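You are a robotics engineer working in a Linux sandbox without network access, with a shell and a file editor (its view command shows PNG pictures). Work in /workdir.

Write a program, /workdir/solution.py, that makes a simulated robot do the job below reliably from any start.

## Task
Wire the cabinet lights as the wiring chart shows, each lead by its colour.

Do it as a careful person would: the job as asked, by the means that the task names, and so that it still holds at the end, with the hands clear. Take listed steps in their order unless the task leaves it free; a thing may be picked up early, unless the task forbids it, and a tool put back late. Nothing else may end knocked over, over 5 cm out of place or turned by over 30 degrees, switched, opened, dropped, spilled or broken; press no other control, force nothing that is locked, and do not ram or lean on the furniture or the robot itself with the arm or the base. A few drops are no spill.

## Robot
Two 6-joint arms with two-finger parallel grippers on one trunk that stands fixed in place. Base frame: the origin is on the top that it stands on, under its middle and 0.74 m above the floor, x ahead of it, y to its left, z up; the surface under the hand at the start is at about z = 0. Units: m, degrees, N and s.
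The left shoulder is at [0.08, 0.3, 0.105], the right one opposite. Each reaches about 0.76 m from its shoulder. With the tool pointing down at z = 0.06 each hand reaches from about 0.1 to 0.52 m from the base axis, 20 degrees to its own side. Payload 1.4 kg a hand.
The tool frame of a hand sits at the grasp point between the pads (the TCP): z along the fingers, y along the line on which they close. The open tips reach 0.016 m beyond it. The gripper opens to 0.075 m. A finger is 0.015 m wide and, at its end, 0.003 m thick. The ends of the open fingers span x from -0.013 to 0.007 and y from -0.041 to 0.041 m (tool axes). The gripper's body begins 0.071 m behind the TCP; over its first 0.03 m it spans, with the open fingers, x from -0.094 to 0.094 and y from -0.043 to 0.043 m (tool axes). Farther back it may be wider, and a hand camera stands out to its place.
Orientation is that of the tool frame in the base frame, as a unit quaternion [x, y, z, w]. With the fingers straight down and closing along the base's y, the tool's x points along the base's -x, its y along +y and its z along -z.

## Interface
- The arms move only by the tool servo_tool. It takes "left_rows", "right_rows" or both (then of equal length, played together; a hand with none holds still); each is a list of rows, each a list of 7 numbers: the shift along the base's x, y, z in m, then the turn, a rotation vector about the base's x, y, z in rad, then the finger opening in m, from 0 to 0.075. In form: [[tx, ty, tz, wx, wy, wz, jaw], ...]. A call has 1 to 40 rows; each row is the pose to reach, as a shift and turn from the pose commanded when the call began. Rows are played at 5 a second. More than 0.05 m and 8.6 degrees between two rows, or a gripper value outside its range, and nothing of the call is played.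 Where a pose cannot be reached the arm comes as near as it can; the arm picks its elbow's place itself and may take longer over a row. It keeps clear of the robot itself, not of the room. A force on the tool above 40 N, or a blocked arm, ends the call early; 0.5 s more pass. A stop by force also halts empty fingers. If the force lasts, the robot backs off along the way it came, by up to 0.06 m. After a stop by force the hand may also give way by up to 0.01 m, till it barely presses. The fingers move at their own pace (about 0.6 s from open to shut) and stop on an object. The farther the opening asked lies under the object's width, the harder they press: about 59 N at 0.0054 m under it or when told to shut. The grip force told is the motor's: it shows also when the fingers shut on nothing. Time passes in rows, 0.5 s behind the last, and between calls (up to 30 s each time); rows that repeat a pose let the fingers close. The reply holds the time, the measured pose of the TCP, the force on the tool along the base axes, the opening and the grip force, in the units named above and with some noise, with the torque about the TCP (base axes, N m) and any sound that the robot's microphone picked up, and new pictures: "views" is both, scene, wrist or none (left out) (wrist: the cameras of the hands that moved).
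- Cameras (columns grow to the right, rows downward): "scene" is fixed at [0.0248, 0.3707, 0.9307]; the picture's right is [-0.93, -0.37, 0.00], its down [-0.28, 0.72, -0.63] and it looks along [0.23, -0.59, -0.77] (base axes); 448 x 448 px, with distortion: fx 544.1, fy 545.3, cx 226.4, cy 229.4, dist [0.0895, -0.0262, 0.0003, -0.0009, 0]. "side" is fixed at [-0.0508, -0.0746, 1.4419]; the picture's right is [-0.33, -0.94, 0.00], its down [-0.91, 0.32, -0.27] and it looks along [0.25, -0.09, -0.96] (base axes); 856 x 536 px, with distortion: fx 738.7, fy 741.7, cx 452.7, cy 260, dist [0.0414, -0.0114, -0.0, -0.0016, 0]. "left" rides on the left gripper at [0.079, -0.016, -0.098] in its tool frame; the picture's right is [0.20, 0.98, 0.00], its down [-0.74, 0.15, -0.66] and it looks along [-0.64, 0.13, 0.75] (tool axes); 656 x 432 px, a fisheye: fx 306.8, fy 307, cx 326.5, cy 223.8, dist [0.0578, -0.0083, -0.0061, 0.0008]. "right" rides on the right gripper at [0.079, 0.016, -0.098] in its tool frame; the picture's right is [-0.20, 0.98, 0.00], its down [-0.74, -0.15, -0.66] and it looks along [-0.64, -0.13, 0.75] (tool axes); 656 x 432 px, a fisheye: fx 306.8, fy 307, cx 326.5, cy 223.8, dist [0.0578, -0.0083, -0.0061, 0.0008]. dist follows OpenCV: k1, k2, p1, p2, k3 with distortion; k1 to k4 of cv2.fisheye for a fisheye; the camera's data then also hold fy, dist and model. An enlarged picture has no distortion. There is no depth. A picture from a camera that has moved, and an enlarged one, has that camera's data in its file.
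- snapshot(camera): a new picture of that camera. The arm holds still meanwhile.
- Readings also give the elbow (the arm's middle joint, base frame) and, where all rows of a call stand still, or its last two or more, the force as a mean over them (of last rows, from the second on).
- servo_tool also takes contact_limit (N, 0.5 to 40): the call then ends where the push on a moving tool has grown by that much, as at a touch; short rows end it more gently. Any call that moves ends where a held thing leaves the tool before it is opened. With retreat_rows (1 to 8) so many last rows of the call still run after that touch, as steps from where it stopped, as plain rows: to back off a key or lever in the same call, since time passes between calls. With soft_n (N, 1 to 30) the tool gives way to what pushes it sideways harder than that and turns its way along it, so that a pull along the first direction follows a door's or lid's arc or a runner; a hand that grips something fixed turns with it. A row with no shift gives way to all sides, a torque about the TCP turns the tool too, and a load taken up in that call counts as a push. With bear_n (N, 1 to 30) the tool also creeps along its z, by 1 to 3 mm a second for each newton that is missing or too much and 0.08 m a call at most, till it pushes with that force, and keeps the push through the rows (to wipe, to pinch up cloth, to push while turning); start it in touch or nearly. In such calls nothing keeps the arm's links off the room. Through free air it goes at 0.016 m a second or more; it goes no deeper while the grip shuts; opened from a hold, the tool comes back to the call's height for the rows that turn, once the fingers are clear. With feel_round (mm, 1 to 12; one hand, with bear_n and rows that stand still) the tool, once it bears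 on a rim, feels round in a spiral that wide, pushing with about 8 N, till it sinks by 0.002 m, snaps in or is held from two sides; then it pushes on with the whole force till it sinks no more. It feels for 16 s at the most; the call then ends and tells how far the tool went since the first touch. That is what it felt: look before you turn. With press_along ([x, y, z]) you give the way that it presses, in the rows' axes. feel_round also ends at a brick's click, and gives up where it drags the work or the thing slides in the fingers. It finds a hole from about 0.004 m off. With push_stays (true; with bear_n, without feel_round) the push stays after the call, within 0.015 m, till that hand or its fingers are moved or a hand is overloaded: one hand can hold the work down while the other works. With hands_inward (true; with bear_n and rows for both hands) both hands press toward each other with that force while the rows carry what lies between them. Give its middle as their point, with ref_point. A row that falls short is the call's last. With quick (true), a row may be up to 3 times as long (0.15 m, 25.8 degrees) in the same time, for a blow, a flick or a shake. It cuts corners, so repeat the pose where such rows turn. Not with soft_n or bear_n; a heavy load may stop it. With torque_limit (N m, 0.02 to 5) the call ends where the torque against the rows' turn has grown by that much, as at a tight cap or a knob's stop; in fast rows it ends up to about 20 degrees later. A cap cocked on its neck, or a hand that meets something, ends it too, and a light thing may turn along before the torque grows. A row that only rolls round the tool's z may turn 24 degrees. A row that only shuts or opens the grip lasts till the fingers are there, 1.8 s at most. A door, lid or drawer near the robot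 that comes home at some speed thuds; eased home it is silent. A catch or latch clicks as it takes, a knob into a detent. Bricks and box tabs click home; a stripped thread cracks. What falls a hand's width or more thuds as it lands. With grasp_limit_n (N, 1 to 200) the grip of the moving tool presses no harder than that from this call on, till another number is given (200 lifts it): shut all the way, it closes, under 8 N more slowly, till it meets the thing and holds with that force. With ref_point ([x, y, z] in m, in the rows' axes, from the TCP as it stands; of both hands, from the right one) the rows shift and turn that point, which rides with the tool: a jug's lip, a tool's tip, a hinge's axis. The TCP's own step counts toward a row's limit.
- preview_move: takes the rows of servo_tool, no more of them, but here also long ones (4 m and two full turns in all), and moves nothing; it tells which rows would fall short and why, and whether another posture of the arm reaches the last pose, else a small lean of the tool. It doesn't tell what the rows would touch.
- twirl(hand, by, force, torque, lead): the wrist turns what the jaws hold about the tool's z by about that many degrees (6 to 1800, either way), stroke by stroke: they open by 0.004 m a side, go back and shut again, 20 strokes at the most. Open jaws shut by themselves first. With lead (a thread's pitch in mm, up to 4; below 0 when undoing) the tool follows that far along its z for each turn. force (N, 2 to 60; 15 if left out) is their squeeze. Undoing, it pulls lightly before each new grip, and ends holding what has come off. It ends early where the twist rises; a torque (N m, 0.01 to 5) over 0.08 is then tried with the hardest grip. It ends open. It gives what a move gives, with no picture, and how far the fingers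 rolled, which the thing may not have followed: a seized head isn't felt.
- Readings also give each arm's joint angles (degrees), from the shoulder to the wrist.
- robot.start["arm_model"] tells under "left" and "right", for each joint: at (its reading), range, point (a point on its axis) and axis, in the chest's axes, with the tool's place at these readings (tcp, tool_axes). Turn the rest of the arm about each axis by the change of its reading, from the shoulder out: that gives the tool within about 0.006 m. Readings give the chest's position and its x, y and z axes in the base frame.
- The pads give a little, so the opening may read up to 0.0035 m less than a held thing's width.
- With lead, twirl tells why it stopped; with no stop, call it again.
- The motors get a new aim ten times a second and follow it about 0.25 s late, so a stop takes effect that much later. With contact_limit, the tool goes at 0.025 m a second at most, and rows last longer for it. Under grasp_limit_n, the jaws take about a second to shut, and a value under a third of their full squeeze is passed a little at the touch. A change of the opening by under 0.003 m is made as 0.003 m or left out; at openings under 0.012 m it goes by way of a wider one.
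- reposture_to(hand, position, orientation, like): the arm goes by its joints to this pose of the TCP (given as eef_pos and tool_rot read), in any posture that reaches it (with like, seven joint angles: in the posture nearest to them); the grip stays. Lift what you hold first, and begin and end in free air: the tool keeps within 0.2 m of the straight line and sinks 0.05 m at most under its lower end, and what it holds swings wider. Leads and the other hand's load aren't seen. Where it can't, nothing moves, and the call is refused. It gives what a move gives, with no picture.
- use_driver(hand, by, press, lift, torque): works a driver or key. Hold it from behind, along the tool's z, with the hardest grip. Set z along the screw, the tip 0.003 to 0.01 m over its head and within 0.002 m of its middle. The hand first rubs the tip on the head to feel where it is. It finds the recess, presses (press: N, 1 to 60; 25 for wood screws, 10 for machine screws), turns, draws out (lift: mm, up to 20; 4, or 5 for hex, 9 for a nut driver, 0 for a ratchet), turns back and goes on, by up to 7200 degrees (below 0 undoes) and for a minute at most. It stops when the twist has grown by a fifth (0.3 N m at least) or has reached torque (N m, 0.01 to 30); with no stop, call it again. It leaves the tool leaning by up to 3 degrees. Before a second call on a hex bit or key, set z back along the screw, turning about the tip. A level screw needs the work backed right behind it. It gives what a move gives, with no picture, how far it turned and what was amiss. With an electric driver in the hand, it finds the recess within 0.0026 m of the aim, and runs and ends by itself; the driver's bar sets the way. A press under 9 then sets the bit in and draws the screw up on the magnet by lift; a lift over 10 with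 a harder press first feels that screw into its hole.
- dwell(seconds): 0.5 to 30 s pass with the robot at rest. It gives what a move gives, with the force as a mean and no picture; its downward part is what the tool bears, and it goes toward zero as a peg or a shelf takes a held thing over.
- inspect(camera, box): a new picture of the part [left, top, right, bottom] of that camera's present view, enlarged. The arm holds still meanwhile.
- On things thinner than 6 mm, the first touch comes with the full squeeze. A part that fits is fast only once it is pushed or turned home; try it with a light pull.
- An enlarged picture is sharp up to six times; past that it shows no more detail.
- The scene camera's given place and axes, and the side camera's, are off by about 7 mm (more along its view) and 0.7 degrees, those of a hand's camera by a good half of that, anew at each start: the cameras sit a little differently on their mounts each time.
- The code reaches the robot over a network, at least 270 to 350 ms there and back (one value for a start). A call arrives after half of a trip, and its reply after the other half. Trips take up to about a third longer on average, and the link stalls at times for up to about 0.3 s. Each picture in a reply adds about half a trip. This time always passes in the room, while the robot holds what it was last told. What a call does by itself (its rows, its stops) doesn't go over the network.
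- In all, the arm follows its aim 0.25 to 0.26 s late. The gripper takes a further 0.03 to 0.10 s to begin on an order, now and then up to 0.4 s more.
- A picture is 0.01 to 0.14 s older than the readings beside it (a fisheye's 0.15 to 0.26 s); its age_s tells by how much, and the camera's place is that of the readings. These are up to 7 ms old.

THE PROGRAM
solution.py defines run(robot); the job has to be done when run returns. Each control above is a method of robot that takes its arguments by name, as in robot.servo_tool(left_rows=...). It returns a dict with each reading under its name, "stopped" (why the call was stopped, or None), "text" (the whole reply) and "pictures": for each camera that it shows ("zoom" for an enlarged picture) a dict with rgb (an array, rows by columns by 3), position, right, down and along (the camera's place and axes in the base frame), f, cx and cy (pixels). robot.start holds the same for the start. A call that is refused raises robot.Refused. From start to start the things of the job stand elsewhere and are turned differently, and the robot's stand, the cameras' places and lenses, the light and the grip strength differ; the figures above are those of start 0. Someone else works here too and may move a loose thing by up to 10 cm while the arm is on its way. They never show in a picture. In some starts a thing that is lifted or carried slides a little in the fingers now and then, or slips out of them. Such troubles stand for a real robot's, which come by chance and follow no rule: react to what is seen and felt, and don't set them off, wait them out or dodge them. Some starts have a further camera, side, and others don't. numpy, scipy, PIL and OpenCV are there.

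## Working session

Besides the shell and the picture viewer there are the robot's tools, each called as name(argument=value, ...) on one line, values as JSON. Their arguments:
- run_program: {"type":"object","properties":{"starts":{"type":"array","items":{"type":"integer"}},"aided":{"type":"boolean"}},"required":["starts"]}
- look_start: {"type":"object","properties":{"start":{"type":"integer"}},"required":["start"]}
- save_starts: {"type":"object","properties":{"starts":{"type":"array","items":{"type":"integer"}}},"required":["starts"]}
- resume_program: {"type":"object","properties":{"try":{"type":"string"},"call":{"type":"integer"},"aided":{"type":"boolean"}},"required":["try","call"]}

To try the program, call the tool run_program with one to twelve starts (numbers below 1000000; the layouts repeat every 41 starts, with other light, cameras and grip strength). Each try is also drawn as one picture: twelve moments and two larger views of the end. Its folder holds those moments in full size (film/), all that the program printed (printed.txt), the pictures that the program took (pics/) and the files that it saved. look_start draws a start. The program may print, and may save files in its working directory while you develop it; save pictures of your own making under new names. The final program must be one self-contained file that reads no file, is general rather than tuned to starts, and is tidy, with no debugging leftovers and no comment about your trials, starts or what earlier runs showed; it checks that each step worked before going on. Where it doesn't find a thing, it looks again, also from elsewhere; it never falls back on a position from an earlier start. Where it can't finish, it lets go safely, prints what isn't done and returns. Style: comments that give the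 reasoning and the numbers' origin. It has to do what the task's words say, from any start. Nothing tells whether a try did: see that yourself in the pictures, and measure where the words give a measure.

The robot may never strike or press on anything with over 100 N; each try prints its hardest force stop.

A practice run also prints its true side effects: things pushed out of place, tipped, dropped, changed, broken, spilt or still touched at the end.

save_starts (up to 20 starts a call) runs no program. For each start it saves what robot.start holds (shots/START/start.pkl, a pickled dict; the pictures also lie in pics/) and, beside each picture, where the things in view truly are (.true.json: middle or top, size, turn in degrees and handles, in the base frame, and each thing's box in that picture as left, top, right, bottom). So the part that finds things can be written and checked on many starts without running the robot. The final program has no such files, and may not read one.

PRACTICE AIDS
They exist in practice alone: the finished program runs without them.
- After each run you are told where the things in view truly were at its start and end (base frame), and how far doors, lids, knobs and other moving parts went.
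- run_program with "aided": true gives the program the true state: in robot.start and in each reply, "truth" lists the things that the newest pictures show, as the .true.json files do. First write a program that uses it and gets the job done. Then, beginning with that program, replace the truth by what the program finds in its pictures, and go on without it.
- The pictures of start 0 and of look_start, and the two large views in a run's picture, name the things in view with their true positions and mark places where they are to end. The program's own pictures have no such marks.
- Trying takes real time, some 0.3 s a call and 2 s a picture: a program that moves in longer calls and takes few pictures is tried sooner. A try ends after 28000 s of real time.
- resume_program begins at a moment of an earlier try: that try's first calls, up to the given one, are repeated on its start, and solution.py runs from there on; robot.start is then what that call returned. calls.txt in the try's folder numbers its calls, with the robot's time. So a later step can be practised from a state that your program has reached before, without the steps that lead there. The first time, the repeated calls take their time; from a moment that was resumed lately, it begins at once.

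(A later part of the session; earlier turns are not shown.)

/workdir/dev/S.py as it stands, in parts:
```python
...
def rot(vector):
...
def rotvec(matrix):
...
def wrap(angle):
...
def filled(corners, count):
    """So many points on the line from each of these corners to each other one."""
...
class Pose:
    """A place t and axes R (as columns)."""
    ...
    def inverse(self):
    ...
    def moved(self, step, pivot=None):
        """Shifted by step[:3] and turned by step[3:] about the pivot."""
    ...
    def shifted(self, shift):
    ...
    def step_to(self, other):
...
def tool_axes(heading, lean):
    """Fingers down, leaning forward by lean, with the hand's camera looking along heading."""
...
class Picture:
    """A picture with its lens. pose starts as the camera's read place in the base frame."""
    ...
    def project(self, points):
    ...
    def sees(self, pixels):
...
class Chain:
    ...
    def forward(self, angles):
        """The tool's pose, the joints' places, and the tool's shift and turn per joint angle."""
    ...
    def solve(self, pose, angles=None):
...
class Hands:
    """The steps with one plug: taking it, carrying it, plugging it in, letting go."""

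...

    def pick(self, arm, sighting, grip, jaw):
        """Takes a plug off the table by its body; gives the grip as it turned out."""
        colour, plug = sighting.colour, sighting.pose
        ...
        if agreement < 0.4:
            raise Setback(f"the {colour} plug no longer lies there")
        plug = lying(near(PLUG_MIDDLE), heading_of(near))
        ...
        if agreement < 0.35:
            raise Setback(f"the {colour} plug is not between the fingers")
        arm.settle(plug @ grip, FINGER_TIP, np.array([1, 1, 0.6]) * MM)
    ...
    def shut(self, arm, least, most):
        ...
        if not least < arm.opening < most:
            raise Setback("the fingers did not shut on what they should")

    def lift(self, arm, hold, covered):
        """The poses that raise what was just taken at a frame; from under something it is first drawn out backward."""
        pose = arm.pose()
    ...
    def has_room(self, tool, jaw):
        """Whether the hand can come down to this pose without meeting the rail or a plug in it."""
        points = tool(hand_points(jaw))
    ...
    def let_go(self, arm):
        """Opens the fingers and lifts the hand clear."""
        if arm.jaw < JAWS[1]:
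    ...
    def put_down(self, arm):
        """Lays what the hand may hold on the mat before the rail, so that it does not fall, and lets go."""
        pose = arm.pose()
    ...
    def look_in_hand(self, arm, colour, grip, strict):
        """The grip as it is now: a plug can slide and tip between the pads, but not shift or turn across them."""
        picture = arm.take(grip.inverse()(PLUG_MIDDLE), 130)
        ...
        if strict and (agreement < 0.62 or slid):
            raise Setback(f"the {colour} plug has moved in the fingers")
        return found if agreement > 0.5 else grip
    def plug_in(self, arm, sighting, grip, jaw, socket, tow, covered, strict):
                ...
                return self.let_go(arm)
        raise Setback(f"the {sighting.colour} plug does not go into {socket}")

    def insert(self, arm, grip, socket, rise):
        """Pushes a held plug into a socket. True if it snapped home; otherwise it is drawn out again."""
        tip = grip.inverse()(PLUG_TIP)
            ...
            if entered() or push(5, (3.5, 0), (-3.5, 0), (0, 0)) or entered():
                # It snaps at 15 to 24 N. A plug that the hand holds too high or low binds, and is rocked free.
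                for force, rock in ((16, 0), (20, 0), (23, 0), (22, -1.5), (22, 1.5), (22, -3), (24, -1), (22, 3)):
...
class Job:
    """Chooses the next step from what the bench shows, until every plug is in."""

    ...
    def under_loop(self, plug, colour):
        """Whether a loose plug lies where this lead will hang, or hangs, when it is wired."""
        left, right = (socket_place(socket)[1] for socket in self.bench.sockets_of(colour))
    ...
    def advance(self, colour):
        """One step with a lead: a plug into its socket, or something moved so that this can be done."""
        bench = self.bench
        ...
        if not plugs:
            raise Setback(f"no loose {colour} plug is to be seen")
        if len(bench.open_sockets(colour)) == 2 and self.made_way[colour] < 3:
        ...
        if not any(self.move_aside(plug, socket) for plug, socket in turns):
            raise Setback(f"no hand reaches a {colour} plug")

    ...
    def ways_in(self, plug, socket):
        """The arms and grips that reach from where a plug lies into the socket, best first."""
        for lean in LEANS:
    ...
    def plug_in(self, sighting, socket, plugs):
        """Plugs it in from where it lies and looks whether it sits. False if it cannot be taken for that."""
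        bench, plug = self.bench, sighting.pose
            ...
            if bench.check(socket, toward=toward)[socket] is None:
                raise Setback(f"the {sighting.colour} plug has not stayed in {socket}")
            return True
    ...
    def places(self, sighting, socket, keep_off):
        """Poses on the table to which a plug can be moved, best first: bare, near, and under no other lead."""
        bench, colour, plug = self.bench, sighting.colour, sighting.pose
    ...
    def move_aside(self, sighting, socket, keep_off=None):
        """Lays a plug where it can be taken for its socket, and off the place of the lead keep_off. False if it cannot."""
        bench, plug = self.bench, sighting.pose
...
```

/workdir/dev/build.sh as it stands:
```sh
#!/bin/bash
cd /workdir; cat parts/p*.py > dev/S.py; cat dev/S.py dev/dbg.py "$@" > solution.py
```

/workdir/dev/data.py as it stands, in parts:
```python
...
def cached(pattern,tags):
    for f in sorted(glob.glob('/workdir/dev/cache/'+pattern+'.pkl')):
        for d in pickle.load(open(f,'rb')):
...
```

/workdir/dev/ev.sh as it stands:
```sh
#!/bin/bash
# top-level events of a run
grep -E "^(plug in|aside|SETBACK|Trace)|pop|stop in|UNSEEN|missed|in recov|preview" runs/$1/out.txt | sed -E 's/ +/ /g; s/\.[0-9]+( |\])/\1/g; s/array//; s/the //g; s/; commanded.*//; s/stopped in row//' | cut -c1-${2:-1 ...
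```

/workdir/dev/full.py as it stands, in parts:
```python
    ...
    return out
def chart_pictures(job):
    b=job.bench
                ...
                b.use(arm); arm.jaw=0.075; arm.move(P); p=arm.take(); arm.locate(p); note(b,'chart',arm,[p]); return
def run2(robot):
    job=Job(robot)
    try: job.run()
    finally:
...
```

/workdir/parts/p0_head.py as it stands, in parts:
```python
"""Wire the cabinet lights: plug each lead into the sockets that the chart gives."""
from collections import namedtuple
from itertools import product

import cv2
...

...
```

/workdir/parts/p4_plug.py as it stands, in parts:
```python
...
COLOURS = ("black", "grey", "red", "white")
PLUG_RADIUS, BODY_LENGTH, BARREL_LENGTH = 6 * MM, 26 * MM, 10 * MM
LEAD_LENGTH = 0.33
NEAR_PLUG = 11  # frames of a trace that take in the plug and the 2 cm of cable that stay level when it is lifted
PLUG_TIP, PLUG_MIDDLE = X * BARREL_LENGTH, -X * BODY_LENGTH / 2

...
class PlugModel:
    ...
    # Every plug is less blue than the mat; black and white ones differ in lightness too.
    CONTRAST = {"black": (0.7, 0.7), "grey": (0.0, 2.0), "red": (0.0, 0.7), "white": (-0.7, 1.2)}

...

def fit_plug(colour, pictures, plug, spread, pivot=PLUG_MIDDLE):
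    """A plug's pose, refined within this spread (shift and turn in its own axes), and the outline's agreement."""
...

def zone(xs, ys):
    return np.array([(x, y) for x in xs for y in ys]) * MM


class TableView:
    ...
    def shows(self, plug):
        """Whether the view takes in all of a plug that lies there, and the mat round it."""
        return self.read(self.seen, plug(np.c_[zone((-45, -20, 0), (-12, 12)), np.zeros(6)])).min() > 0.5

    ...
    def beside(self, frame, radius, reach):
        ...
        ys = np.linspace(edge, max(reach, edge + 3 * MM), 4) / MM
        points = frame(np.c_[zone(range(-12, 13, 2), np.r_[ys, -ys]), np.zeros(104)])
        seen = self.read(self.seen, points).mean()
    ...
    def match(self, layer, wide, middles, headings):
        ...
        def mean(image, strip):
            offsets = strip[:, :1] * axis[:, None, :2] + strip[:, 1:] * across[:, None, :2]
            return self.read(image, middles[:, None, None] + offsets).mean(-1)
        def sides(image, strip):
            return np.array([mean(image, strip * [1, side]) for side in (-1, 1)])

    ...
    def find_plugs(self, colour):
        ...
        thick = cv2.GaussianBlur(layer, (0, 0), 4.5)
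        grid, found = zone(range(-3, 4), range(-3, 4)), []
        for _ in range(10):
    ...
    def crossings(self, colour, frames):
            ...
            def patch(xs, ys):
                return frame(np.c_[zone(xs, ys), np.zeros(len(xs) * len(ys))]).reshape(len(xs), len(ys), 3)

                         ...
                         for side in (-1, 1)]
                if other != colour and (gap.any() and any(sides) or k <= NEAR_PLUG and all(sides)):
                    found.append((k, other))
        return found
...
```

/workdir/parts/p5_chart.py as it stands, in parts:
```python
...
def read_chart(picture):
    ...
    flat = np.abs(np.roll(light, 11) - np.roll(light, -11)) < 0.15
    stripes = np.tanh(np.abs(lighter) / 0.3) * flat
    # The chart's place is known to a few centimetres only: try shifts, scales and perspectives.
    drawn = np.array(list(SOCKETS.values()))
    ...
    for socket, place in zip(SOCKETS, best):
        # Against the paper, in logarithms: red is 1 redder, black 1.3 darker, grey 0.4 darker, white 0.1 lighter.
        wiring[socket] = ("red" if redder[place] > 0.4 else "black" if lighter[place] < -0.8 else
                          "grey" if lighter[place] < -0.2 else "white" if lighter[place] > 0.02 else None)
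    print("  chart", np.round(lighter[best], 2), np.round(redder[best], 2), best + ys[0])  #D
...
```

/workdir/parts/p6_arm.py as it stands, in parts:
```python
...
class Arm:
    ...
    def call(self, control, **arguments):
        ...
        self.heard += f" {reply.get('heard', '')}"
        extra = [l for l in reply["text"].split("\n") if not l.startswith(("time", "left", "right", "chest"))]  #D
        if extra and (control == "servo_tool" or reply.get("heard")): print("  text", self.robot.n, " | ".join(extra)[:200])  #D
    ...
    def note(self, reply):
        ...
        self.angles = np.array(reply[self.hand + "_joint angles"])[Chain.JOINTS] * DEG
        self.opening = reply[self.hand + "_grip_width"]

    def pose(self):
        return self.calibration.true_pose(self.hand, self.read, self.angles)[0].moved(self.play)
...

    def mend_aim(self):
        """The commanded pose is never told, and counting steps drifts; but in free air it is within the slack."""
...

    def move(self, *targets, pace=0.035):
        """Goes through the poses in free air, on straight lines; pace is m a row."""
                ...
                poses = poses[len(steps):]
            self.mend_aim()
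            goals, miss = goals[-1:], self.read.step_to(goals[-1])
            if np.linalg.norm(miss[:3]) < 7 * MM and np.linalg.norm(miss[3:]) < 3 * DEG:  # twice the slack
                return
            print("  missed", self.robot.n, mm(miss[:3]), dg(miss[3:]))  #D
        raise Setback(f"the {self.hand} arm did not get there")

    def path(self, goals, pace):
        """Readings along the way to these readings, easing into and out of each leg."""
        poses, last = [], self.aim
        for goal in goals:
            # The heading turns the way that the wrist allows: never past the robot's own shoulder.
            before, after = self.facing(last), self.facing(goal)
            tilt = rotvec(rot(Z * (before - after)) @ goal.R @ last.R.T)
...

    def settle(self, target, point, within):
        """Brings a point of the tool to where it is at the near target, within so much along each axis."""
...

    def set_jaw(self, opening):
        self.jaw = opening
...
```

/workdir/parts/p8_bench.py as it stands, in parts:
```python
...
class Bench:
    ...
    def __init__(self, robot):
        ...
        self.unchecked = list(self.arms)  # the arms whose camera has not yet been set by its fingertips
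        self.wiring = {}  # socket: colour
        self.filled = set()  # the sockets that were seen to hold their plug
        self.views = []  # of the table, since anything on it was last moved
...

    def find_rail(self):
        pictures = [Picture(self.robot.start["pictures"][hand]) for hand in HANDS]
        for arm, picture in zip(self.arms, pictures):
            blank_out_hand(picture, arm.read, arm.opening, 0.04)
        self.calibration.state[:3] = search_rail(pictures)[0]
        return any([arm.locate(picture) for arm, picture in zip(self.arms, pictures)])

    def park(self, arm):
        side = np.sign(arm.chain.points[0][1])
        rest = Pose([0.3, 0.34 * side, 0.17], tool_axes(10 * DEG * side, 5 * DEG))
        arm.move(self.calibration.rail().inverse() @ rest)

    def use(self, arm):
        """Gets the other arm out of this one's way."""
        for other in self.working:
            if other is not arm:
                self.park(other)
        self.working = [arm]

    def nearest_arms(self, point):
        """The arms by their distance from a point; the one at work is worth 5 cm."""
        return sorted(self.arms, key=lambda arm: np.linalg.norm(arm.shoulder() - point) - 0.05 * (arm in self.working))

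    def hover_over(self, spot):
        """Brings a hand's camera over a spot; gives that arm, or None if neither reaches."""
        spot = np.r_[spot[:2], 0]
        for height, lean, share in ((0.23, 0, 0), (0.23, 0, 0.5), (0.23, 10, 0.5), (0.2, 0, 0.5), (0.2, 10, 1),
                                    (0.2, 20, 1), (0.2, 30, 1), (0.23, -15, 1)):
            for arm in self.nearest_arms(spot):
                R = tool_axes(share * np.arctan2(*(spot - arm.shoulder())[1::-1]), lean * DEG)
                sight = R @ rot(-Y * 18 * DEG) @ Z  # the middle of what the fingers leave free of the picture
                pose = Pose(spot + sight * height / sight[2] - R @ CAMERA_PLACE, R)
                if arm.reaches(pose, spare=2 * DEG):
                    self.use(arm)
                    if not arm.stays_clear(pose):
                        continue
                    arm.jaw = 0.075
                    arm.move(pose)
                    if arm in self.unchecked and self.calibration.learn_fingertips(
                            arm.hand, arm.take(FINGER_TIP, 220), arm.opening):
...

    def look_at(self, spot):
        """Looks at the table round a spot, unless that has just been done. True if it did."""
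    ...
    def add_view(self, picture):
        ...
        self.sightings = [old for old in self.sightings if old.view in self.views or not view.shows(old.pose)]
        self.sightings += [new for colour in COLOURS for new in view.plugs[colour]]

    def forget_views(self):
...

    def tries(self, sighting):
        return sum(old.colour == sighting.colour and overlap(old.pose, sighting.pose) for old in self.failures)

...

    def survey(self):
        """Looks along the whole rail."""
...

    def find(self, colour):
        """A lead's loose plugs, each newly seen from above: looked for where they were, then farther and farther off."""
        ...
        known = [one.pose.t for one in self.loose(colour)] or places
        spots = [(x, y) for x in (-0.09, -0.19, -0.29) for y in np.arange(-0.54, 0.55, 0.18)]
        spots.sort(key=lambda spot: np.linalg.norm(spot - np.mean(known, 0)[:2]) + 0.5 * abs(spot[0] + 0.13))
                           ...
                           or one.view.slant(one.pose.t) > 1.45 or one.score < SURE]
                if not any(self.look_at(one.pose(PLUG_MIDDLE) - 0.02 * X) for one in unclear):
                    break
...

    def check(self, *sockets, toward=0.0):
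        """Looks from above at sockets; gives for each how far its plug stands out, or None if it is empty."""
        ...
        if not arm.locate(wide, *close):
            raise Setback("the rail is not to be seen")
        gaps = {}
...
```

```bash
cd /workdir; rm -rf dev/parts_020; cp -r parts dev/parts_020; python - <<'EOF'
def sub(path,pairs):
    s=open(path).read()
    for a,b in pairs:
        if isinstance(a,tuple):
            i=s.index(a[0]); j=s.index(a[1],i) if a[1] else len(s); s=s[:i]+b+s[j:]
        else:
            assert s.count(a)==1,(path,a,s.count(a)); s=s.replace(a,b)
    open(path,'w').write(s)
open('dev/sub.py','w').write('''def sub(path,pairs):
    s=open(path).read()
    for a,b in pairs:
        if isinstance(a,tuple):
            i=s.index(a[0]); j=s.index(a[1],i) if a[1] else len(s); s=s[:i]+b+s[j:]
        else:
            assert s.count(a)==1,(path,a,s.count(a)); s=s.replace(a,b)
    open(path,'w').write(s)
''')
sub('parts/p5_chart.py',[("    stripes = np.tanh(np.abs(lighter) / 0.3) * flat\n","    stripes = np.maximum(np.tanh((-lighter - 0.2) / 0.5), np.tanh(lighter / 0.15)) * flat\n"),
 ("lighter[place] < -0.8","lighter[place] < -0.75"),("lighter[place] < -0.2 ","lighter[place] < -0.27 "),
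 ("red is 1 redder, black 1.3 darker, grey 0.4 darker","red is 0.7 redder, black 1.2 darker, grey 0.5 darker")])
sub('parts/p4_plug.py',[('"grey": (0.0, 2.0)','"grey": (0.0, 3.0)'),
 ('''                if other != colour and (gap.any() and any(sides) or k <= NEAR_PLUG and all(sides)):
''','''                beside = any(sides) or (colour, other) == ("red", "grey")  # which is lost in the red's smear
                if other != colour and (gap.any() and beside or k <= NEAR_PLUG and all(sides)):
''')])
sub('parts/p6_arm.py',[
 ('if not l.startswith(("time", "left", "right", "chest"))]','if not l.startswith(("time", "left", "right", "chest", "stops so"))]'),
 ('''        self.opening = reply[self.hand + "_grip_width"]
''','''        self.opening = reply[self.hand + "_grip_width"]
        self.force = np.linalg.norm(reply[self.hand + "_wrist_force"])
'''),
 (("    def mend_aim(self):","    def move(self"),'''    def lag(self):
        """How far each joint is behind its command."""
        return joint_turns(self.chain.forward(self.angles)[2], self.read.step_to(self.aim))

    def mend_aim(self, lag):
        """The commanded pose is never told, and counting steps drifts; but in free air it is within the slack."""
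        self.aim = self.read.moved(self.chain.forward(self.angles)[2] @ np.clip(lag, -self.SLACK, self.SLACK))

'''),
 (("            self.mend_aim()\n","    def path(self"),'''            goals, miss = goals[-1:], self.read.step_to(goals[-1])
            there = np.linalg.norm(miss[:3]) < 7 * MM and np.linalg.norm(miss[3:]) < 3 * DEG  # twice the slack
            if not there: print("  missed", self.robot.n, mm(miss[:3]), dg(miss[3:]), self.force)  #D
            if not there and self.force > 8:  # more than friction: a lead has caught, and must not be pulled
                self.play_rows(np.outer(np.linspace(0.1, 1, 10), self.aim.step_to(self.read)))
                break
            self.mend_aim(self.lag())
            if there:
                return
        raise Setback(f"the {self.hand} arm did not get there")

'''),
 (("    def settle(self","    def set_jaw"),'''    def nudge(self, shift, point):
        """Shifts a point of the tool a little, slowly, by the three stiff joints alone."""
        tool, _, jacobian = self.chain.forward(self.angles)
        motion = jacobian[:3, :3] + np.cross(jacobian[3:, :3].T, tool.R @ point).T
        turns = np.r_[np.linalg.solve(motion, self.calibration.rail().R @ shift), 0, 0, 0]
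        before, lag = self.read, self.lag()
        step = jacobian @ (turns + np.clip(lag + 4 * turns, -self.SLACK, self.SLACK) - lag)
        rows = 1 + int(np.linalg.norm(shift) / (1.5 * MM))
        self.play_rows([step * min(row / rows, 1) for row in range(1, rows + 3)])
        # A joint that has turned stands at the far end of its slack.
        turned = joint_turns(jacobian, before.step_to(self.read)) * (turns != 0)
        self.mend_aim(np.where(np.abs(turned) > 0.12 * DEG, np.sign(turned), self.lag()))

    def glide(self, target, point, way, halts, within):
        """Brings a point of the tool along way to where it is at the near target; gives what is left.

        A joint that turns back has to cross its slack blindly. So the point only ever goes on, from
        halt to halt (mm short of the target), and what is amiss to the sides is mended on the way.
        """
        for halt in halts:
            left = target(point) - self.pose()(point)
            print("  glide", self.robot.n, mm(left))  #D
            if np.all(np.abs(left) < np.multiply(within, MM)):
                return left
            self.nudge(left - way * min(halt * MM, left @ way - 0.2 * MM), point)
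        print("  glide end", self.robot.n, mm(target(point) - self.pose()(point)))  #D
        return target(point) - self.pose()(point)

'''),
])
sub('parts/p8_bench.py',[
 (("    def find_rail(self):","    def use(self"),'''    def find_rail(self):
        """Places the rail by the hands' first pictures, or else by new ones from higher up."""
        for height in (None, 0.2, 0.26):
            pictures = []
            for arm in self.arms:
                if height:
                    arm.move(self.calibration.rail().inverse()
                             @ Pose([0.35, 0.7 * arm.chain.points[0][1], height], tool_axes(0, 10 * DEG)))
                pictures.append(arm.take() if height else Picture(self.robot.start["pictures"][arm.hand]))
                blank_out_hand(pictures[-1], arm.read, arm.opening, 0.04)
            for place in search_rail(pictures)[:3]:
                self.calibration.state[:3] = place
                if any([arm.locate(picture) for arm, picture in zip(self.arms, pictures)]):
                    return
        raise Setback("the rail is not to be found")

    def read_chart(self):
        """Reads the wiring off the chart, from wherever a hand's camera sees it past the fingers."""
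        for y, lean in product((0, 0.1, -0.1, 0.2, -0.2), np.array([50, 40, 60]) * DEG):
            R = tool_axes(-np.arctan2(y, 0.43), lean)
            # The fingertips show 32 degrees off the tool's axis; they are to stand over the drawn leads.
            eye = np.array([CHART_LEADS[0] - 0.43, y, 0.185 + 0.43 / np.tan(lean + 32 * DEG)])
            arm = self.bring(Pose(eye - R @ CAMERA_PLACE, R), eye)
            if arm:
                picture = arm.take()
                picture.pose = arm.pose() @ self.calibration.mount(arm.hand)
                blank_out_hand(picture, arm.pose(), arm.opening, 0.03)
                note(self, "chart", arm, [picture])  #D
                self.wiring = read_chart(picture)
                if self.wiring:
                    return
        raise Setback("the chart is not to be read")

    def park(self, arm):
        side = np.sign(arm.chain.points[0][1])
        rest = Pose([0.3, 0.34 * side, 0.17], tool_axes(10 * DEG * side, 5 * DEG))
        arm.move(self.calibration.rail().inverse() @ rest)

'''),
 (("    def hover_over(self, spot):","    def look_at(self"),'''    def bring(self, pose, spot, arms=None):
        """Brings an open hand to a pose for a look, of the arms nearest to a spot; gives that arm, or None."""
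        for arm in arms or self.nearest_arms(spot):
            if arm.reaches(pose, spare=2 * DEG):
                self.use(arm)
                if arm.stays_clear(pose):
                    arm.jaw = 0.075
                    arm.move(pose)
                    return arm
        return None

    def hover_over(self, spot):
        """Brings a hand's camera over a spot; gives that arm, or None if neither reaches."""
        spot = np.r_[spot[:2], 0]
        for height, lean, share in ((0.23, 0, 0), (0.23, 0, 0.5), (0.23, 10, 0.5), (0.2, 0, 0.5), (0.2, 10, 1),
                                    (0.2, 20, 1), (0.2, 30, 1), (0.23, -15, 1)):
            for arm in self.nearest_arms(spot):
                R = tool_axes(share * np.arctan2(*(spot - arm.shoulder())[1::-1]), lean * DEG)
                sight = R @ rot(-Y * 18 * DEG) @ Z  # the middle of what the fingers leave free of the picture
                if self.bring(Pose(spot + sight * height / sight[2] - R @ CAMERA_PLACE, R), spot, [arm]):
                    if arm in self.unchecked and self.calibration.learn_fingertips(
                            arm.hand, arm.take(FINGER_TIP, 220), arm.opening):
                        self.unchecked.remove(arm)
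                    return arm
        return None

'''),
 ('''        self.sightings += [new for colour in COLOURS for new in view.plugs[colour]]
''','''        self.sightings += [new for colour in COLOURS for new in view.plugs[colour]  # the robot's own feet are no plugs
                           if min(np.linalg.norm((arm.shoulder() - new.pose.t)[:2]) for arm in self.arms) > 0.1]
'''),
 ("for x in (-0.09, -0.19, -0.29)","for x in (-0.09, -0.19, -0.27)"),
 ("self.look_at(one.pose(PLUG_MIDDLE) - 0.02 * X) for one in unclear","self.look_at(one.pose(PLUG_NECK)) for one in unclear"),
 (("    def check(self, *sockets",None),'''    def check(self, *sockets):
        """Looks from above at sockets; gives for each how far its plug stands out, or None if it is empty."""
        middle = np.mean([socket_place(socket) for socket in sockets], 0)
        for ahead in (-0.025, 0.0, -0.05):  # the fingers hide what lies more than 4 cm beyond the spot
            arm = self.hover_over(middle + ahead * X)
            if not arm:
                continue
            wide = arm.take()
            close = [arm.take(arm.pose().inverse()(seated(socket)(PLUG_MIDDLE)), 140) for socket in sockets]
            if arm.locate(wide, *close) and all(picture.sees(picture.project(seated(socket)(PlugModel.BODY))).mean() > 0.8
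                                                for socket, picture in zip(sockets, close)):
                break
            print("  check hidden", self.robot.n, sockets, ahead)  #D
        else:
            raise Setback(f"{sockets[0]} is not to be seen")
        gaps = {}
        for socket, picture in zip(sockets, close):
            plug, agreement = fit_plug(None, [picture, wide], seated(socket),
                                       [3 * MM, 0.5 * MM, 0.4 * MM, 1e-4, 2 * DEG, 2 * DEG], PLUG_TIP)
            # The outline agrees by 0.55 to 0.95 where a plug is, and by less than 0.25 where none is.
            gaps[socket] = -plug.t[0] if agreement > 0.35 else None
            (self.filled.discard if gaps[socket] is None else self.filled.add)(socket)
            print("  check", self.robot.n, socket, round(agreement, 2), mm(plug.t - socket_place(socket)), dg(rotvec(plug.R)), held_truth(self, socket))  #D
        note(self, "check", arm, [wide, *close], self.wiring[socket], plug)  #D
        self.add_view(wide)
        return gaps
'''),
])
sub('parts/p4_plug.py',[("PLUG_TIP, PLUG_MIDDLE = X * BARREL_LENGTH, -X * BODY_LENGTH / 2","PLUG_TIP, PLUG_MIDDLE, PLUG_NECK = X * BARREL_LENGTH, -X * BODY_LENGTH / 2, -X * 40 * MM")])
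EOF
cat > parts/p9_job.py <<'EOF'


# ---------------------------------------------------------------------------
# Handling a plug
# ---------------------------------------------------------------------------

class Hands:
    """The steps with one plug: taking it, carrying it, plugging it in, letting go."""

    def __init__(self, bench):
        self.bench = bench
        self.doubts = 0  # plugs laid down again, one after another, because they did not look right in the hand
        self.robot = bench.robot  #D

    def pick(self, arm, sighting, grip, jaw):
        """Takes a plug off the table by its body; gives the grip as it turned out."""
        colour, plug = sighting.colour, sighting.pose
        arm.jaw = jaw
        arm.move(at_height(plug, CARRY_HEIGHT) @ grip, plug.shifted(0.03 * Z) @ grip)
        picture = arm.take()
        arm.locate(picture)
        near, agreement = fit_plug(colour, [picture], plug, [4 * MM, 3 * MM, 0.2 * MM, 1e-4, 1 * DEG, 6 * DEG])
        print("  hover", picture.n, round(agreement, 2), mm((plug.inverse() @ near).t), dg(plug.step_to(near)[5]))  #D
        note(self.bench, "hover", arm, [picture], colour, near, plug)  #D
        if agreement < PLUG_THERE:
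            raise Setback(f"the {colour} plug no longer lies there")
        plug = lying(near(PLUG_MIDDLE), heading_of(near))

        arm.move(plug.shifted(5 * MM * Z) @ grip, pace=0.012)
        pictures = [arm.take(), arm.take(grip.inverse()(PLUG_MIDDLE), 170)]
        arm.locate(*pictures)
        before = plug  #D
        plug, agreement = fit_plug(colour, pictures[::-1], plug, [2 * MM, 2 * MM, 0.15 * MM, 1e-4, 1 * DEG, 3 * DEG])
        print("  low", pictures[0].n, round(agreement, 2), mm((before.inverse() @ plug).t), dg(before.step_to(plug)[3:]))  #D
        note(self.bench, "low", arm, pictures, colour, plug)  #D
        if agreement < PLUG_THERE:
            raise Setback(f"the {colour} plug is not between the fingers")
        self.grasp(arm, plug @ grip, 0.0095)  # 12 mm, less what the pads give
        return centred(plug.inverse() @ arm.pose())

    def grasp(self, arm, pose, least):
        """Lowers the hand the last few millimetres and shuts it on something at least this thick."""
        self.bench.forget_views()
        left = arm.glide(pose, FINGER_TIP, -Z, (2, 0, 0), (1.3, 1.3, 0.8))
        if np.linalg.norm(left[:2]) > 4.5 * MM or left[2] < -2.2 * MM:  # standing on a cable leaves 3 mm
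            raise Setback(f"something is in the {arm.hand} hand's way")
        arm.set_jaw(0.0)
        print("  shut", arm.opening)  #D
        if not least < arm.opening < 0.0125:
            raise Setback("the fingers did not shut on what they should")

    def lift(self, arm, frame, covered):
        """The poses that raise what was just taken at a frame; from under something it is first drawn out backward."""
        pose = arm.pose()
        if covered:
            drawn = pose.shifted(-0.04 * frame.R[:, 0] + 5 * MM * Z)
            if arm.reaches(drawn, drawn.shifted(0.06 * Z)) and self.has_room(drawn, 0.012):
                return [drawn, drawn.shifted((CARRY_HEIGHT - 11 * MM) * Z)]
        return [pose.shifted((CARRY_HEIGHT - PLUG_RADIUS) * Z)]

    def has_room(self, tool, jaw):
        """Whether the hand can come down to this pose without meeting the rail or a plug in it."""
        points = tool(hand_points(jaw))
        return not (on_rail(points, 1.5 * MM) or any(under_plug(points, socket) for socket in self.bench.filled))

    def pinch(self, arm, colour, hold, grip, jaw):
        """Takes a lead, by its plug or its cable, where the frame hold lies on it."""
        arm.jaw = jaw
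        arm.move(hold.shifted(CARRY_HEIGHT * Z) @ grip, hold.shifted(0.035 * Z) @ grip)
        picture = arm.take()
        arm.locate(picture)
        view, offsets = TableView(picture), np.arange(-9, 10)
        lead = view.read(view.maps[colour], hold(zone(range(-6, 7, 3), offsets))).reshape(5, -1).mean(0)
        note(self.bench, "pinch", arm, [picture], colour, hold)  #D
        print("  pinch", picture.n, round(lead.max(), 2), view.read(view.seen, hold.t[None]))  #D
        if lead.max() < 0.3 and view.read(view.seen, hold.t[None])[0] > 0.5:
            raise Setback(f"the {colour} lead no longer lies there")
        hold = hold.shifted(hold.R[:, 1] * MM * (lead @ offsets) / (lead.sum() + 1))
        arm.move(hold.shifted(4 * MM * Z) @ grip, pace=0.012)
        self.grasp(arm, hold @ grip, 0.0012)  # the cable is 4 mm thick, less what the pads give

    def let_go(self, arm):
        """Opens the fingers and lifts the hand clear."""
        if arm.jaw < JAWS[1]:
            arm.set_jaw(JAWS[1] + 3 * MM)
        pose = arm.pose()
        if pose.t[2] < 0.08:
            arm.move(Pose([pose.t[0] - 0.008, pose.t[1], 0.09], pose.R), pace=0.02)

    def put_down(self, arm):
        """Lays what the hand may hold on the mat before the rail, so that it does not fall, and lets go."""
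        pose = arm.pose()
        if arm.jaw == 0 and arm.opening > 1 * MM and pose(FINGER_TIP)[2] > 0.012:
            clear = pose.shifted(X * min(-0.065 - pose.t[0], 0))
            low = clear.shifted(Z * (7 * MM - clear(FINGER_TIP)[2]))
            arm.move(clear, low, pace=0.015)
        self.let_go(arm)

    def look_in_hand(self, arm, colour, grip, socket):
        """The grip as it is now: a plug can slide and tip between the pads, but not shift or turn across them."""
        picture = arm.take(grip.inverse()(PLUG_MIDDLE), 130)
        tool = arm.pose()
        picture.pose = tool @ self.bench.calibration.mount(arm.hand)
        blank_out_hand(picture, tool, arm.opening + 1 * MM, 0.003)
        plug, agreement = fit_plug(colour, [picture], tool @ grip.inverse(),
                                   [2.5 * MM, 0.4 * MM, 0.5 * MM, 1e-4, 4 * DEG, 0.7 * DEG])
        found, change = plug.inverse() @ tool, grip @ tool.inverse() @ plug
        print("  held", picture.n, round(agreement, 2), mm(change(PLUG_TIP) - PLUG_TIP), mm(change(PLUG_MIDDLE) - PLUG_MIDDLE), dg(rotvec(change.R)))  #D
        note(self.bench, "held", arm, [picture], colour, plug, tool @ grip.inverse())  #D
        # A plug as it was taken agrees by 0.7 or more; one that has tipped by 15 degrees, by 0.55.
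        # If it has slid back by more than 2.5 mm, the fingers would meet the unit before it is home.
        if (agreement > 0.6 and np.linalg.norm(rotvec(change.R)) < 8 * DEG and change(PLUG_MIDDLE)[0] - PLUG_MIDDLE[0] > -3 * MM
                and arm.reaches(seated(socket, -0.01) @ found, spare=0)):
            self.doubts = 0
            return found
        if self.doubts < 2:
            self.doubts += 1
            raise Setback(f"the {colour} plug has moved in the fingers")
        self.doubts = 0  # the third time the picture is the likelier culprit, and a try does no harm
        return grip

    def plug_in(self, arm, sighting, grip, jaw, socket, covered):
        grip = self.pick(arm, sighting, grip, jaw)
        ready = over_mat(socket, grip)
        arm.move(*self.lift(arm, sighting.pose, covered), at_height(ready, CARRY_HEIGHT) @ grip, pace=0.025)
        for rise in np.array([0, -1.2, 1.2]) * MM:
            arm.move(ready @ grip, pace=0.015)
            grip = self.look_in_hand(arm, sighting.colour, grip, socket)
            if self.insert(arm, grip, socket, rise):
                return self.let_go(arm)
        raise Setback(f"the {sighting.colour} plug does not go into {socket}")

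    def insert(self, arm, grip, socket, rise):
        """Pushes a held plug into a socket. True if it snapped home; otherwise it is drawn out again."""
        tip = grip.inverse()(PLUG_TIP)
        line = seated(socket, BARREL_LENGTH).shifted(rise * Z) @ grip  # the hand with the tip at the unit's face
        arm.move(line.shifted(-8 * MM * X), pace=0.015)
        pictures = [arm.take(), arm.take(tip, 220)]
        if not arm.locate(*pictures):
            raise Setback("the rail is not to be seen")
        note(self.bench, "near", arm, pictures, self.bench.wiring[socket], arm.pose() @ grip.inverse())  #D
        # The socket's mouth takes a tip that is up to a millimetre off.
        if np.linalg.norm(arm.glide(line.shifted(-1 * MM * X), tip, X, (3.5, 1.5, 0.7, 0.3, 0), (2, 0.45, 0.45))) > 3.5 * MM:
            raise Setback(f"something is in the {arm.hand} hand's way")
        push = Push(arm, line(tip), tip)
        push.socket, push.bench = socket, self.bench  #D
        try:
            if not push.enters():
                push(5, (3.5, 0), (-3.5, 0), (0, 0))  # rubs the tip across the mouth
                if not push.enters():
                    return push.ease_off(-8 * MM)
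            push.home()
        except Setback as setback:
            print(f"A push at {socket} broke off: {setback}.")
        return push.ease_off(None if push.snapped() else -8 * MM)

    def press_again(self, arm, grip, socket, gap):
        """Takes a plug that stands out of its socket by gap, and pushes it home."""
        plug = seated(socket, gap)
        arm.jaw = JAWS[0]
        arm.move(at_height(plug, CARRY_HEIGHT) @ grip, plug.shifted(5 * MM * Z) @ grip, pace=0.02)
        if not arm.locate(arm.take()):
            raise Setback("the rail is not to be seen")
        self.grasp(arm, plug @ grip, 0.0095)
        push = Push(arm, socket_place(socket), arm.pose().inverse()(plug(PLUG_TIP)))
        push.socket, push.bench = socket, self.bench  #D
        push(8)
        push.home()
        push.ease_off(None)
        self.let_go(arm)


class Push:
    """Pushing a held plug along a socket's axis; mouth is where its tip meets the unit's face."""

    def __init__(self, arm, mouth, tip):
        self.arm, self.tip = arm, tip
        self.line = arm.pose().shifted(mouth - arm.pose()(tip))
        arm.heard = arm.heard.replace("snap", "")

    def __call__(self, force, *offsets):
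        """Pushes with this force (N) while the tip goes through offsets to the side and up (mm)."""
        depth = max(self.arm.pose()(self.tip)[0], 0) + 1 * MM
        self.arm.guide(*[self.line.shifted(np.r_[depth, np.multiply(offset, MM)]) for offset in offsets or [(0, 0)]],
                       push=force * X, point=self.tip)
        print("  push", self.arm.robot.n, force, offsets, mm(self.arm.pose()(self.tip) - socket_place(self.socket)), dg(self.line.step_to(self.arm.pose())[3:]), held_truth(self.bench, self.socket))  #D

    def snapped(self):
        return "snap" in self.arm.heard

    def enters(self):
        """Whether a light push takes the tip in: it then goes 6 mm deep, and otherwise stays on the face."""
        self(5)
        self(11)
        true = self.arm.pose_under_load()(self.tip)
        print("  load", self.arm.robot.n, mm(true - socket_place(self.socket)), mm(true - self.arm.pose()(self.tip)))  #D
        return self.snapped() or true[0] > 3 * MM

    def home(self):
        """It snaps at 15 to 24 N. A plug that the hand holds too high or low binds, and is rocked free."""
        for force, rock in ((16, 0), (20, 0), (23, 0), (22, -1.5), (22, 1.5), (22, -3), (24, -1), (22, 3)):
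            if not self.snapped():
                self(force, (0, rock))

    def ease_off(self, depth):
        """Takes the force off with the tip at this depth, or where it is. True if the plug snapped home."""
        if depth is None:  # a plug that is home reads 10 to 12 mm deep, and 4 more while the links are bent
            depth = min(self.arm.pose()(self.tip)[0] - 4 * MM, 12 * MM)
        self.arm.guide(self.line.shifted(depth * X), rows=4)
        print("  relax", self.arm.robot.n, self.snapped(), mm(self.arm.pose()(self.tip) - socket_place(self.socket)), held_truth(self.bench, self.socket))  #D
        return self.snapped()


# ---------------------------------------------------------------------------
# The job
# ---------------------------------------------------------------------------

class Job:
    """Chooses the next step from what the bench shows, until every plug is in."""

    STEPS = 60  # the job takes about twelve

    def __init__(self, robot):
        self.bench = Bench(robot)
        self.hands = Hands(self.bench)
        self.robot = robot  #D
        self.colour = None  # the lead in hand
        self.setbacks, self.made_way, self.drawn, self.pressed = Counter(), Counter(), Counter(), Counter()

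    # -- Which plug next ----------------------------------------------------

    def under_loop(self, plug, colour):
        """Whether a loose plug lies where this lead will hang, or hangs, when it is wired."""
        left, right = (socket_place(socket)[1] for socket in self.bench.sockets_of(colour))
        x, y, _ = plug(PLUG_MIDDLE)
        return x > -0.175 and right - 0.03 < y < left + 0.03

    def pairs(self, colour, plugs):
        """A lead's loose plugs with their sockets: the left plug goes to the left socket."""
        sockets = self.bench.open_sockets(colour)
        if len(plugs) == 1 and len(sockets) == 2:
            middle = np.mean([socket_place(socket)[1] for socket in sockets])
            return [(plugs[0], sockets[int(plugs[0].pose.t[1] > middle)])]
        return list(zip(sorted(plugs, key=lambda plug: -plug.pose(PLUG_MIDDLE)[1]), sockets))

    def turns(self, colour, plugs):
        """Those pairs that may go next, best first.

        The plug that leads the way goes first: any other way carries one end across the other
        and twists the lead into a loop.
        """
        pairs = self.pairs(colour, plugs)
        if len(pairs) < 2:
            return pairs
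        (left, left_socket), (right, right_socket) = pairs
        gaps = socket_place(left_socket)[1] - right.pose.t[1], left.pose.t[1] - socket_place(right_socket)[1]
        order = np.argsort(gaps)[::-1]
        return [pairs[k] for k in order if k == order[0] or gaps[k] > 0.045]

    def in_the_way(self, colour):
        """The plugs of other leads that this one would cover, each with its socket; those that lead the way first."""
        found = []
        for other in COLOURS:
            plugs = self.bench.loose(other)
            first = self.turns(other, plugs)[:1]
            found += [(plug, socket) for plug, socket in first + [pair for pair in self.pairs(other, plugs) if pair not in first]
                      if other != colour and plug.score > SURE - 0.1 and self.under_loop(plug.pose, colour)]
        return found

    def next_lead(self):
        """A lead that is begun is finished; else the one with the least in its way. Setbacks pass the turn on."""
        def cost(colour):
            return (3 * len(self.bench.open_sockets(colour)) + len(self.in_the_way(colour))
                    + 0.8 * self.setbacks[colour] - 1.5 * (self.made_way[colour] > 0))

        return min((colour for colour in COLOURS if self.bench.open_sockets(colour)), key=cost)

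    def advance(self, colour):
        """One step with a lead: a plug into its socket, or something moved so that this can be done."""
        bench = self.bench
        plugs = bench.find(colour)
        print("plugs", self.robot.n, colour, [(round(p.score, 2), *mm(p.pose.t[:2]).round().tolist(), round(heading_of(p.pose) / DEG)) for p in plugs])  #D
        if not plugs:
            raise Setback(f"no loose {colour} plug is to be seen")
        if self.made_way[colour] < 4:
            for blocker, _ in self.in_the_way(colour):
                bench.look_at(blocker.pose(PLUG_NECK))
            for blocker, socket in self.in_the_way(colour):
                if blocker.view in bench.views:
                    self.made_way[colour] += 1
                    if self.draw_out(blocker) or self.move_aside(blocker, socket, colour):
                        return
        turns = self.turns(colour, bench.loose(colour, fresh=True))
        for plug, socket in turns:
            if self.draw_out(plug) or bench.tries(plug) < 2 and self.plug_in(plug, socket):
                return
        if not any(self.move_aside(plug, socket) for plug, socket in turns):
            raise Setback(f"no hand reaches a {colour} plug")

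    # -- Into the socket ----------------------------------------------------

    def ways_in(self, plug, socket):
        """The arms and grips that reach from where a plug lies into the socket, best first."""
        for lean in LEANS:
            grip = plugging_grip(lean)
            for arm in self.bench.nearest_arms(socket_place(socket)):
                if (arm.reaches(seated(socket, -0.01) @ grip, over_mat(socket, grip) @ grip)
                        and arm.reaches(plug @ grip, at_height(plug, CARRY_HEIGHT) @ grip)):
                    yield arm, grip

    def tip_covered(self, plug):
        return (any(under_plug(plug(PLUG_SHAPE), socket) for socket in self.bench.filled)
                or self.bench.clutter(plug @ Pose(8 * MM * X, np.eye(3)), PLUG_RADIUS, JAWS[1]) > CLEAN)

    def plug_in(self, sighting, socket):
        """Plugs it in from where it lies and looks whether it sits. False if it cannot be taken for that."""
        bench, plug = self.bench, sighting.pose
        middle = plug @ Pose(PLUG_MIDDLE, np.eye(3))
        if bench.clutter(middle, PLUG_RADIUS, JAWS[0]) > CLEAN:
            bench.look_at(plug(PLUG_NECK))
        jaws = [jaw for jaw in JAWS if bench.clutter(middle, PLUG_RADIUS, jaw) < CLEAN]
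        print("  clutter", [round(float(bench.clutter(middle, PLUG_RADIUS, jaw)), 2) for jaw in JAWS])  #D
        for arm, grip in self.ways_in(plug, socket) if jaws else ():
            jaw = next((jaw for jaw in jaws if self.hands.has_room(plug @ grip, jaw)), None)
            if not jaw:
                continue
            bench.use(arm)
            if not arm.stays_clear(at_height(plug, CARRY_HEIGHT) @ grip, plug @ grip):
                continue
            print("plug in", self.robot.n, sighting.colour, mm(plug.t[:2]), socket, arm.hand, dg(np.arcsin(grip.R[0, 2])), jaw, self.tip_covered(plug))  #D
            with bench.attempt(sighting, None):
                self.hands.plug_in(arm, sighting, grip, jaw, socket, self.tip_covered(plug))
            bench.filled.add(socket)
            self.drawn[sighting.colour] = 0
            if not self.sits(socket):
                raise Setback(f"the {sighting.colour} plug has not stayed in {socket}")
            return True
        return False

    def sits(self, *sockets):
        """Looks whether these sockets hold their plugs, and pushes home any that stands out."""
        for socket, gap in self.bench.check(*sockets).items():
            # A plug that is home measures within 1.5 mm; before the snap it stands out by 4.
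            if gap is not None and gap > 2.5 * MM and self.pressed[socket] < 2:
                self.pressed[socket] += 1
                for arm, grip in self.ways_in(seated(socket, gap), socket):
                    self.bench.use(arm)
                    print("press again", self.robot.n, socket, mm(gap))  #D
                    self.hands.press_again(arm, grip, socket, gap)
                    return self.sits(*sockets)
        return self.bench.filled.issuperset(sockets)

    # -- Out of the way -----------------------------------------------------

    def holds(self, sighting, frames, first):
        """Ways to take a lead at the frames of its trace from the first on, cleanest and nearest first."""
        bench, found = self.bench, []
        for k in range(first, len(frames) - 1, 2):
            radius = PLUG_RADIUS if k < 8 else CABLE_RADIUS
            found += [(max(bench.clutter(frames[k], radius, jaw), CLEAN / 2) + 0.0025 * k + 0.01 * (jaw != JAWS[0]), k, jaw)
                      for jaw in JAWS]
        found.sort()
        skip = 2 * max(bench.tries(sighting) - 1, 0) % max(len(found), 1)  # what has failed is not tried alike again
        for _, k, jaw in found[skip:] + found[:skip]:
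            for lean, turn, arm in product(np.array([10, 0, 22, -12, 33]) * DEG, (0, np.pi), bench.nearest_arms(frames[k].t)):
                grip = pinching_grip(lean, turn)
                if self.can_stand(arm, frames[k], grip, jaw):
                    yield arm, k, grip, jaw

    def can_stand(self, arm, frame, grip, jaw):
        return self.hands.has_room(frame @ grip, jaw) and arm.reaches(frame @ grip, frame.shifted(CARRY_HEIGHT * Z) @ grip)

    def takes_arm(self, arm, grip, *frames):
        """Clears the way for an arm; whether it can then go down at these frames."""
        self.bench.use(arm)
        return arm.stays_clear(*[frame.shifted(height * Z) @ grip for frame in frames for height in (CARRY_HEIGHT, 0)])

    def draw_out(self, sighting):
        """Pulls a plug out by its cable from under another lead. False if none lies on it, or it cannot be done.

        Lifted as it lies, it would take a loose lead along, or hook a wired one and pull its plugs out.
        """
        bench, colour, view = self.bench, sighting.colour, sighting.view
        frames = view.trace(colour, sighting.pose)
        crossed = [k for k, other in view.crossings(colour, frames[:26]) if k <= NEAR_PLUG or not bench.open_sockets(other)]
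        if not crossed or self.drawn[colour] >= 3:
            return False
        last = next(k for k in crossed if not any(k < further <= k + 6 for further in crossed))
        length = 5 * MM * last + 0.03  # till the tip is 2 cm past that lead
        print("  crossed", colour, view.crossings(colour, frames), len(frames))  #D
        for arm, k, grip, jaw in self.holds(sighting, frames, max(last + 3, 9)):
            hold = frames[k]
            for bend in np.array([0, 25, -25, 50, -50]) * DEG:
                end = hold @ Pose(rot(Z * bend) @ X * -length, rot(Z * bend))
                if (bench.slack(colour, end.t, 5 * MM * k) and self.can_stand(arm, end, grip, JAWS[0])
                        and self.takes_arm(arm, grip, hold, end)):
                    print("draw", self.robot.n, colour, mm(sighting.pose.t[:2]), "crossed", last, "hold", k, jaw, arm.hand, "to", mm(end.t[:2]), dg(bend))  #D
                    self.drawn[colour] += 1
                    with bench.attempt(sighting, sighting.pose.shifted(end.t - hold.t)):
                        self.hands.pinch(arm, colour, hold, grip, jaw)
                        arm.move(*[frame.shifted(height * MM * Z) @ grip  # just over what else lies there
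                                   for frame, height in ((hold, 13), (end, 13), (end, 3))], pace=0.012)
                        self.hands.let_go(arm)
                    return True
        return False

    def places(self, sighting, socket, keep_off):
        """Poses on the table to which a plug can be moved, best first: bare, near, and under no other lead."""
        bench, colour, plug = self.bench, sighting.colour, sighting.pose
        target, partner = socket_place(socket), next(other for other in bench.sockets_of(colour) if other != socket)
        side = np.sign(target[1] - socket_place(partner)[1])
        others = [one.pose.t for one in bench.loose(colour) if not overlap(one.pose, plug)]
        loops = [other for other in COLOURS if other == keep_off or not bench.open_sockets(other)]
        room = zone(range(-44, 21, 4), range(-22, 23, 4))
        found = []
        for x in (-0.05, -0.08, -0.11, -0.14, -0.185):
            for y in np.arange(min(plug.t[1], target[1]) - 0.18, max(plug.t[1], target[1]) + 0.18, 0.02):
                for heading in np.array([0, -25, 25, -50, 50, -75, 75]) * DEG:
                    place = lying((x, y), heading)
                    if (overlap(place, plug) and abs(wrap(heading - heading_of(plug))) < 20 * DEG
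                            or any(under_plug(place(PLUG_SHAPE), other) for other in bench.filled)
                            or not bench.slack(colour, place.t, 0.04)):
                        continue
                    crossing = any(side * (y - other[1]) < 0.04 for other in others or [socket_place(partner)] * (partner in bench.filled))
                    found.append((2 * (1 - bench.bareness(place(room))) + sum(self.under_loop(place, other) for other in loops)
                                  + 0.8 * np.linalg.norm(place.t - plug.t) + 0.6 * np.linalg.norm(place.t - target)
                                  + 0.06 * abs(heading) + 0.3 * crossing, place))
        return [place for _, place in sorted(found, key=lambda pair: pair[0])]

    def move_aside(self, sighting, socket, keep_off=None):
        """Lays a plug where it can be taken for its socket, and off the place of the lead keep_off. False if it cannot."""
        bench, colour, plug = self.bench, sighting.colour, sighting.pose
        places = list(islice((place for place in self.places(sighting, socket, keep_off)[:200]
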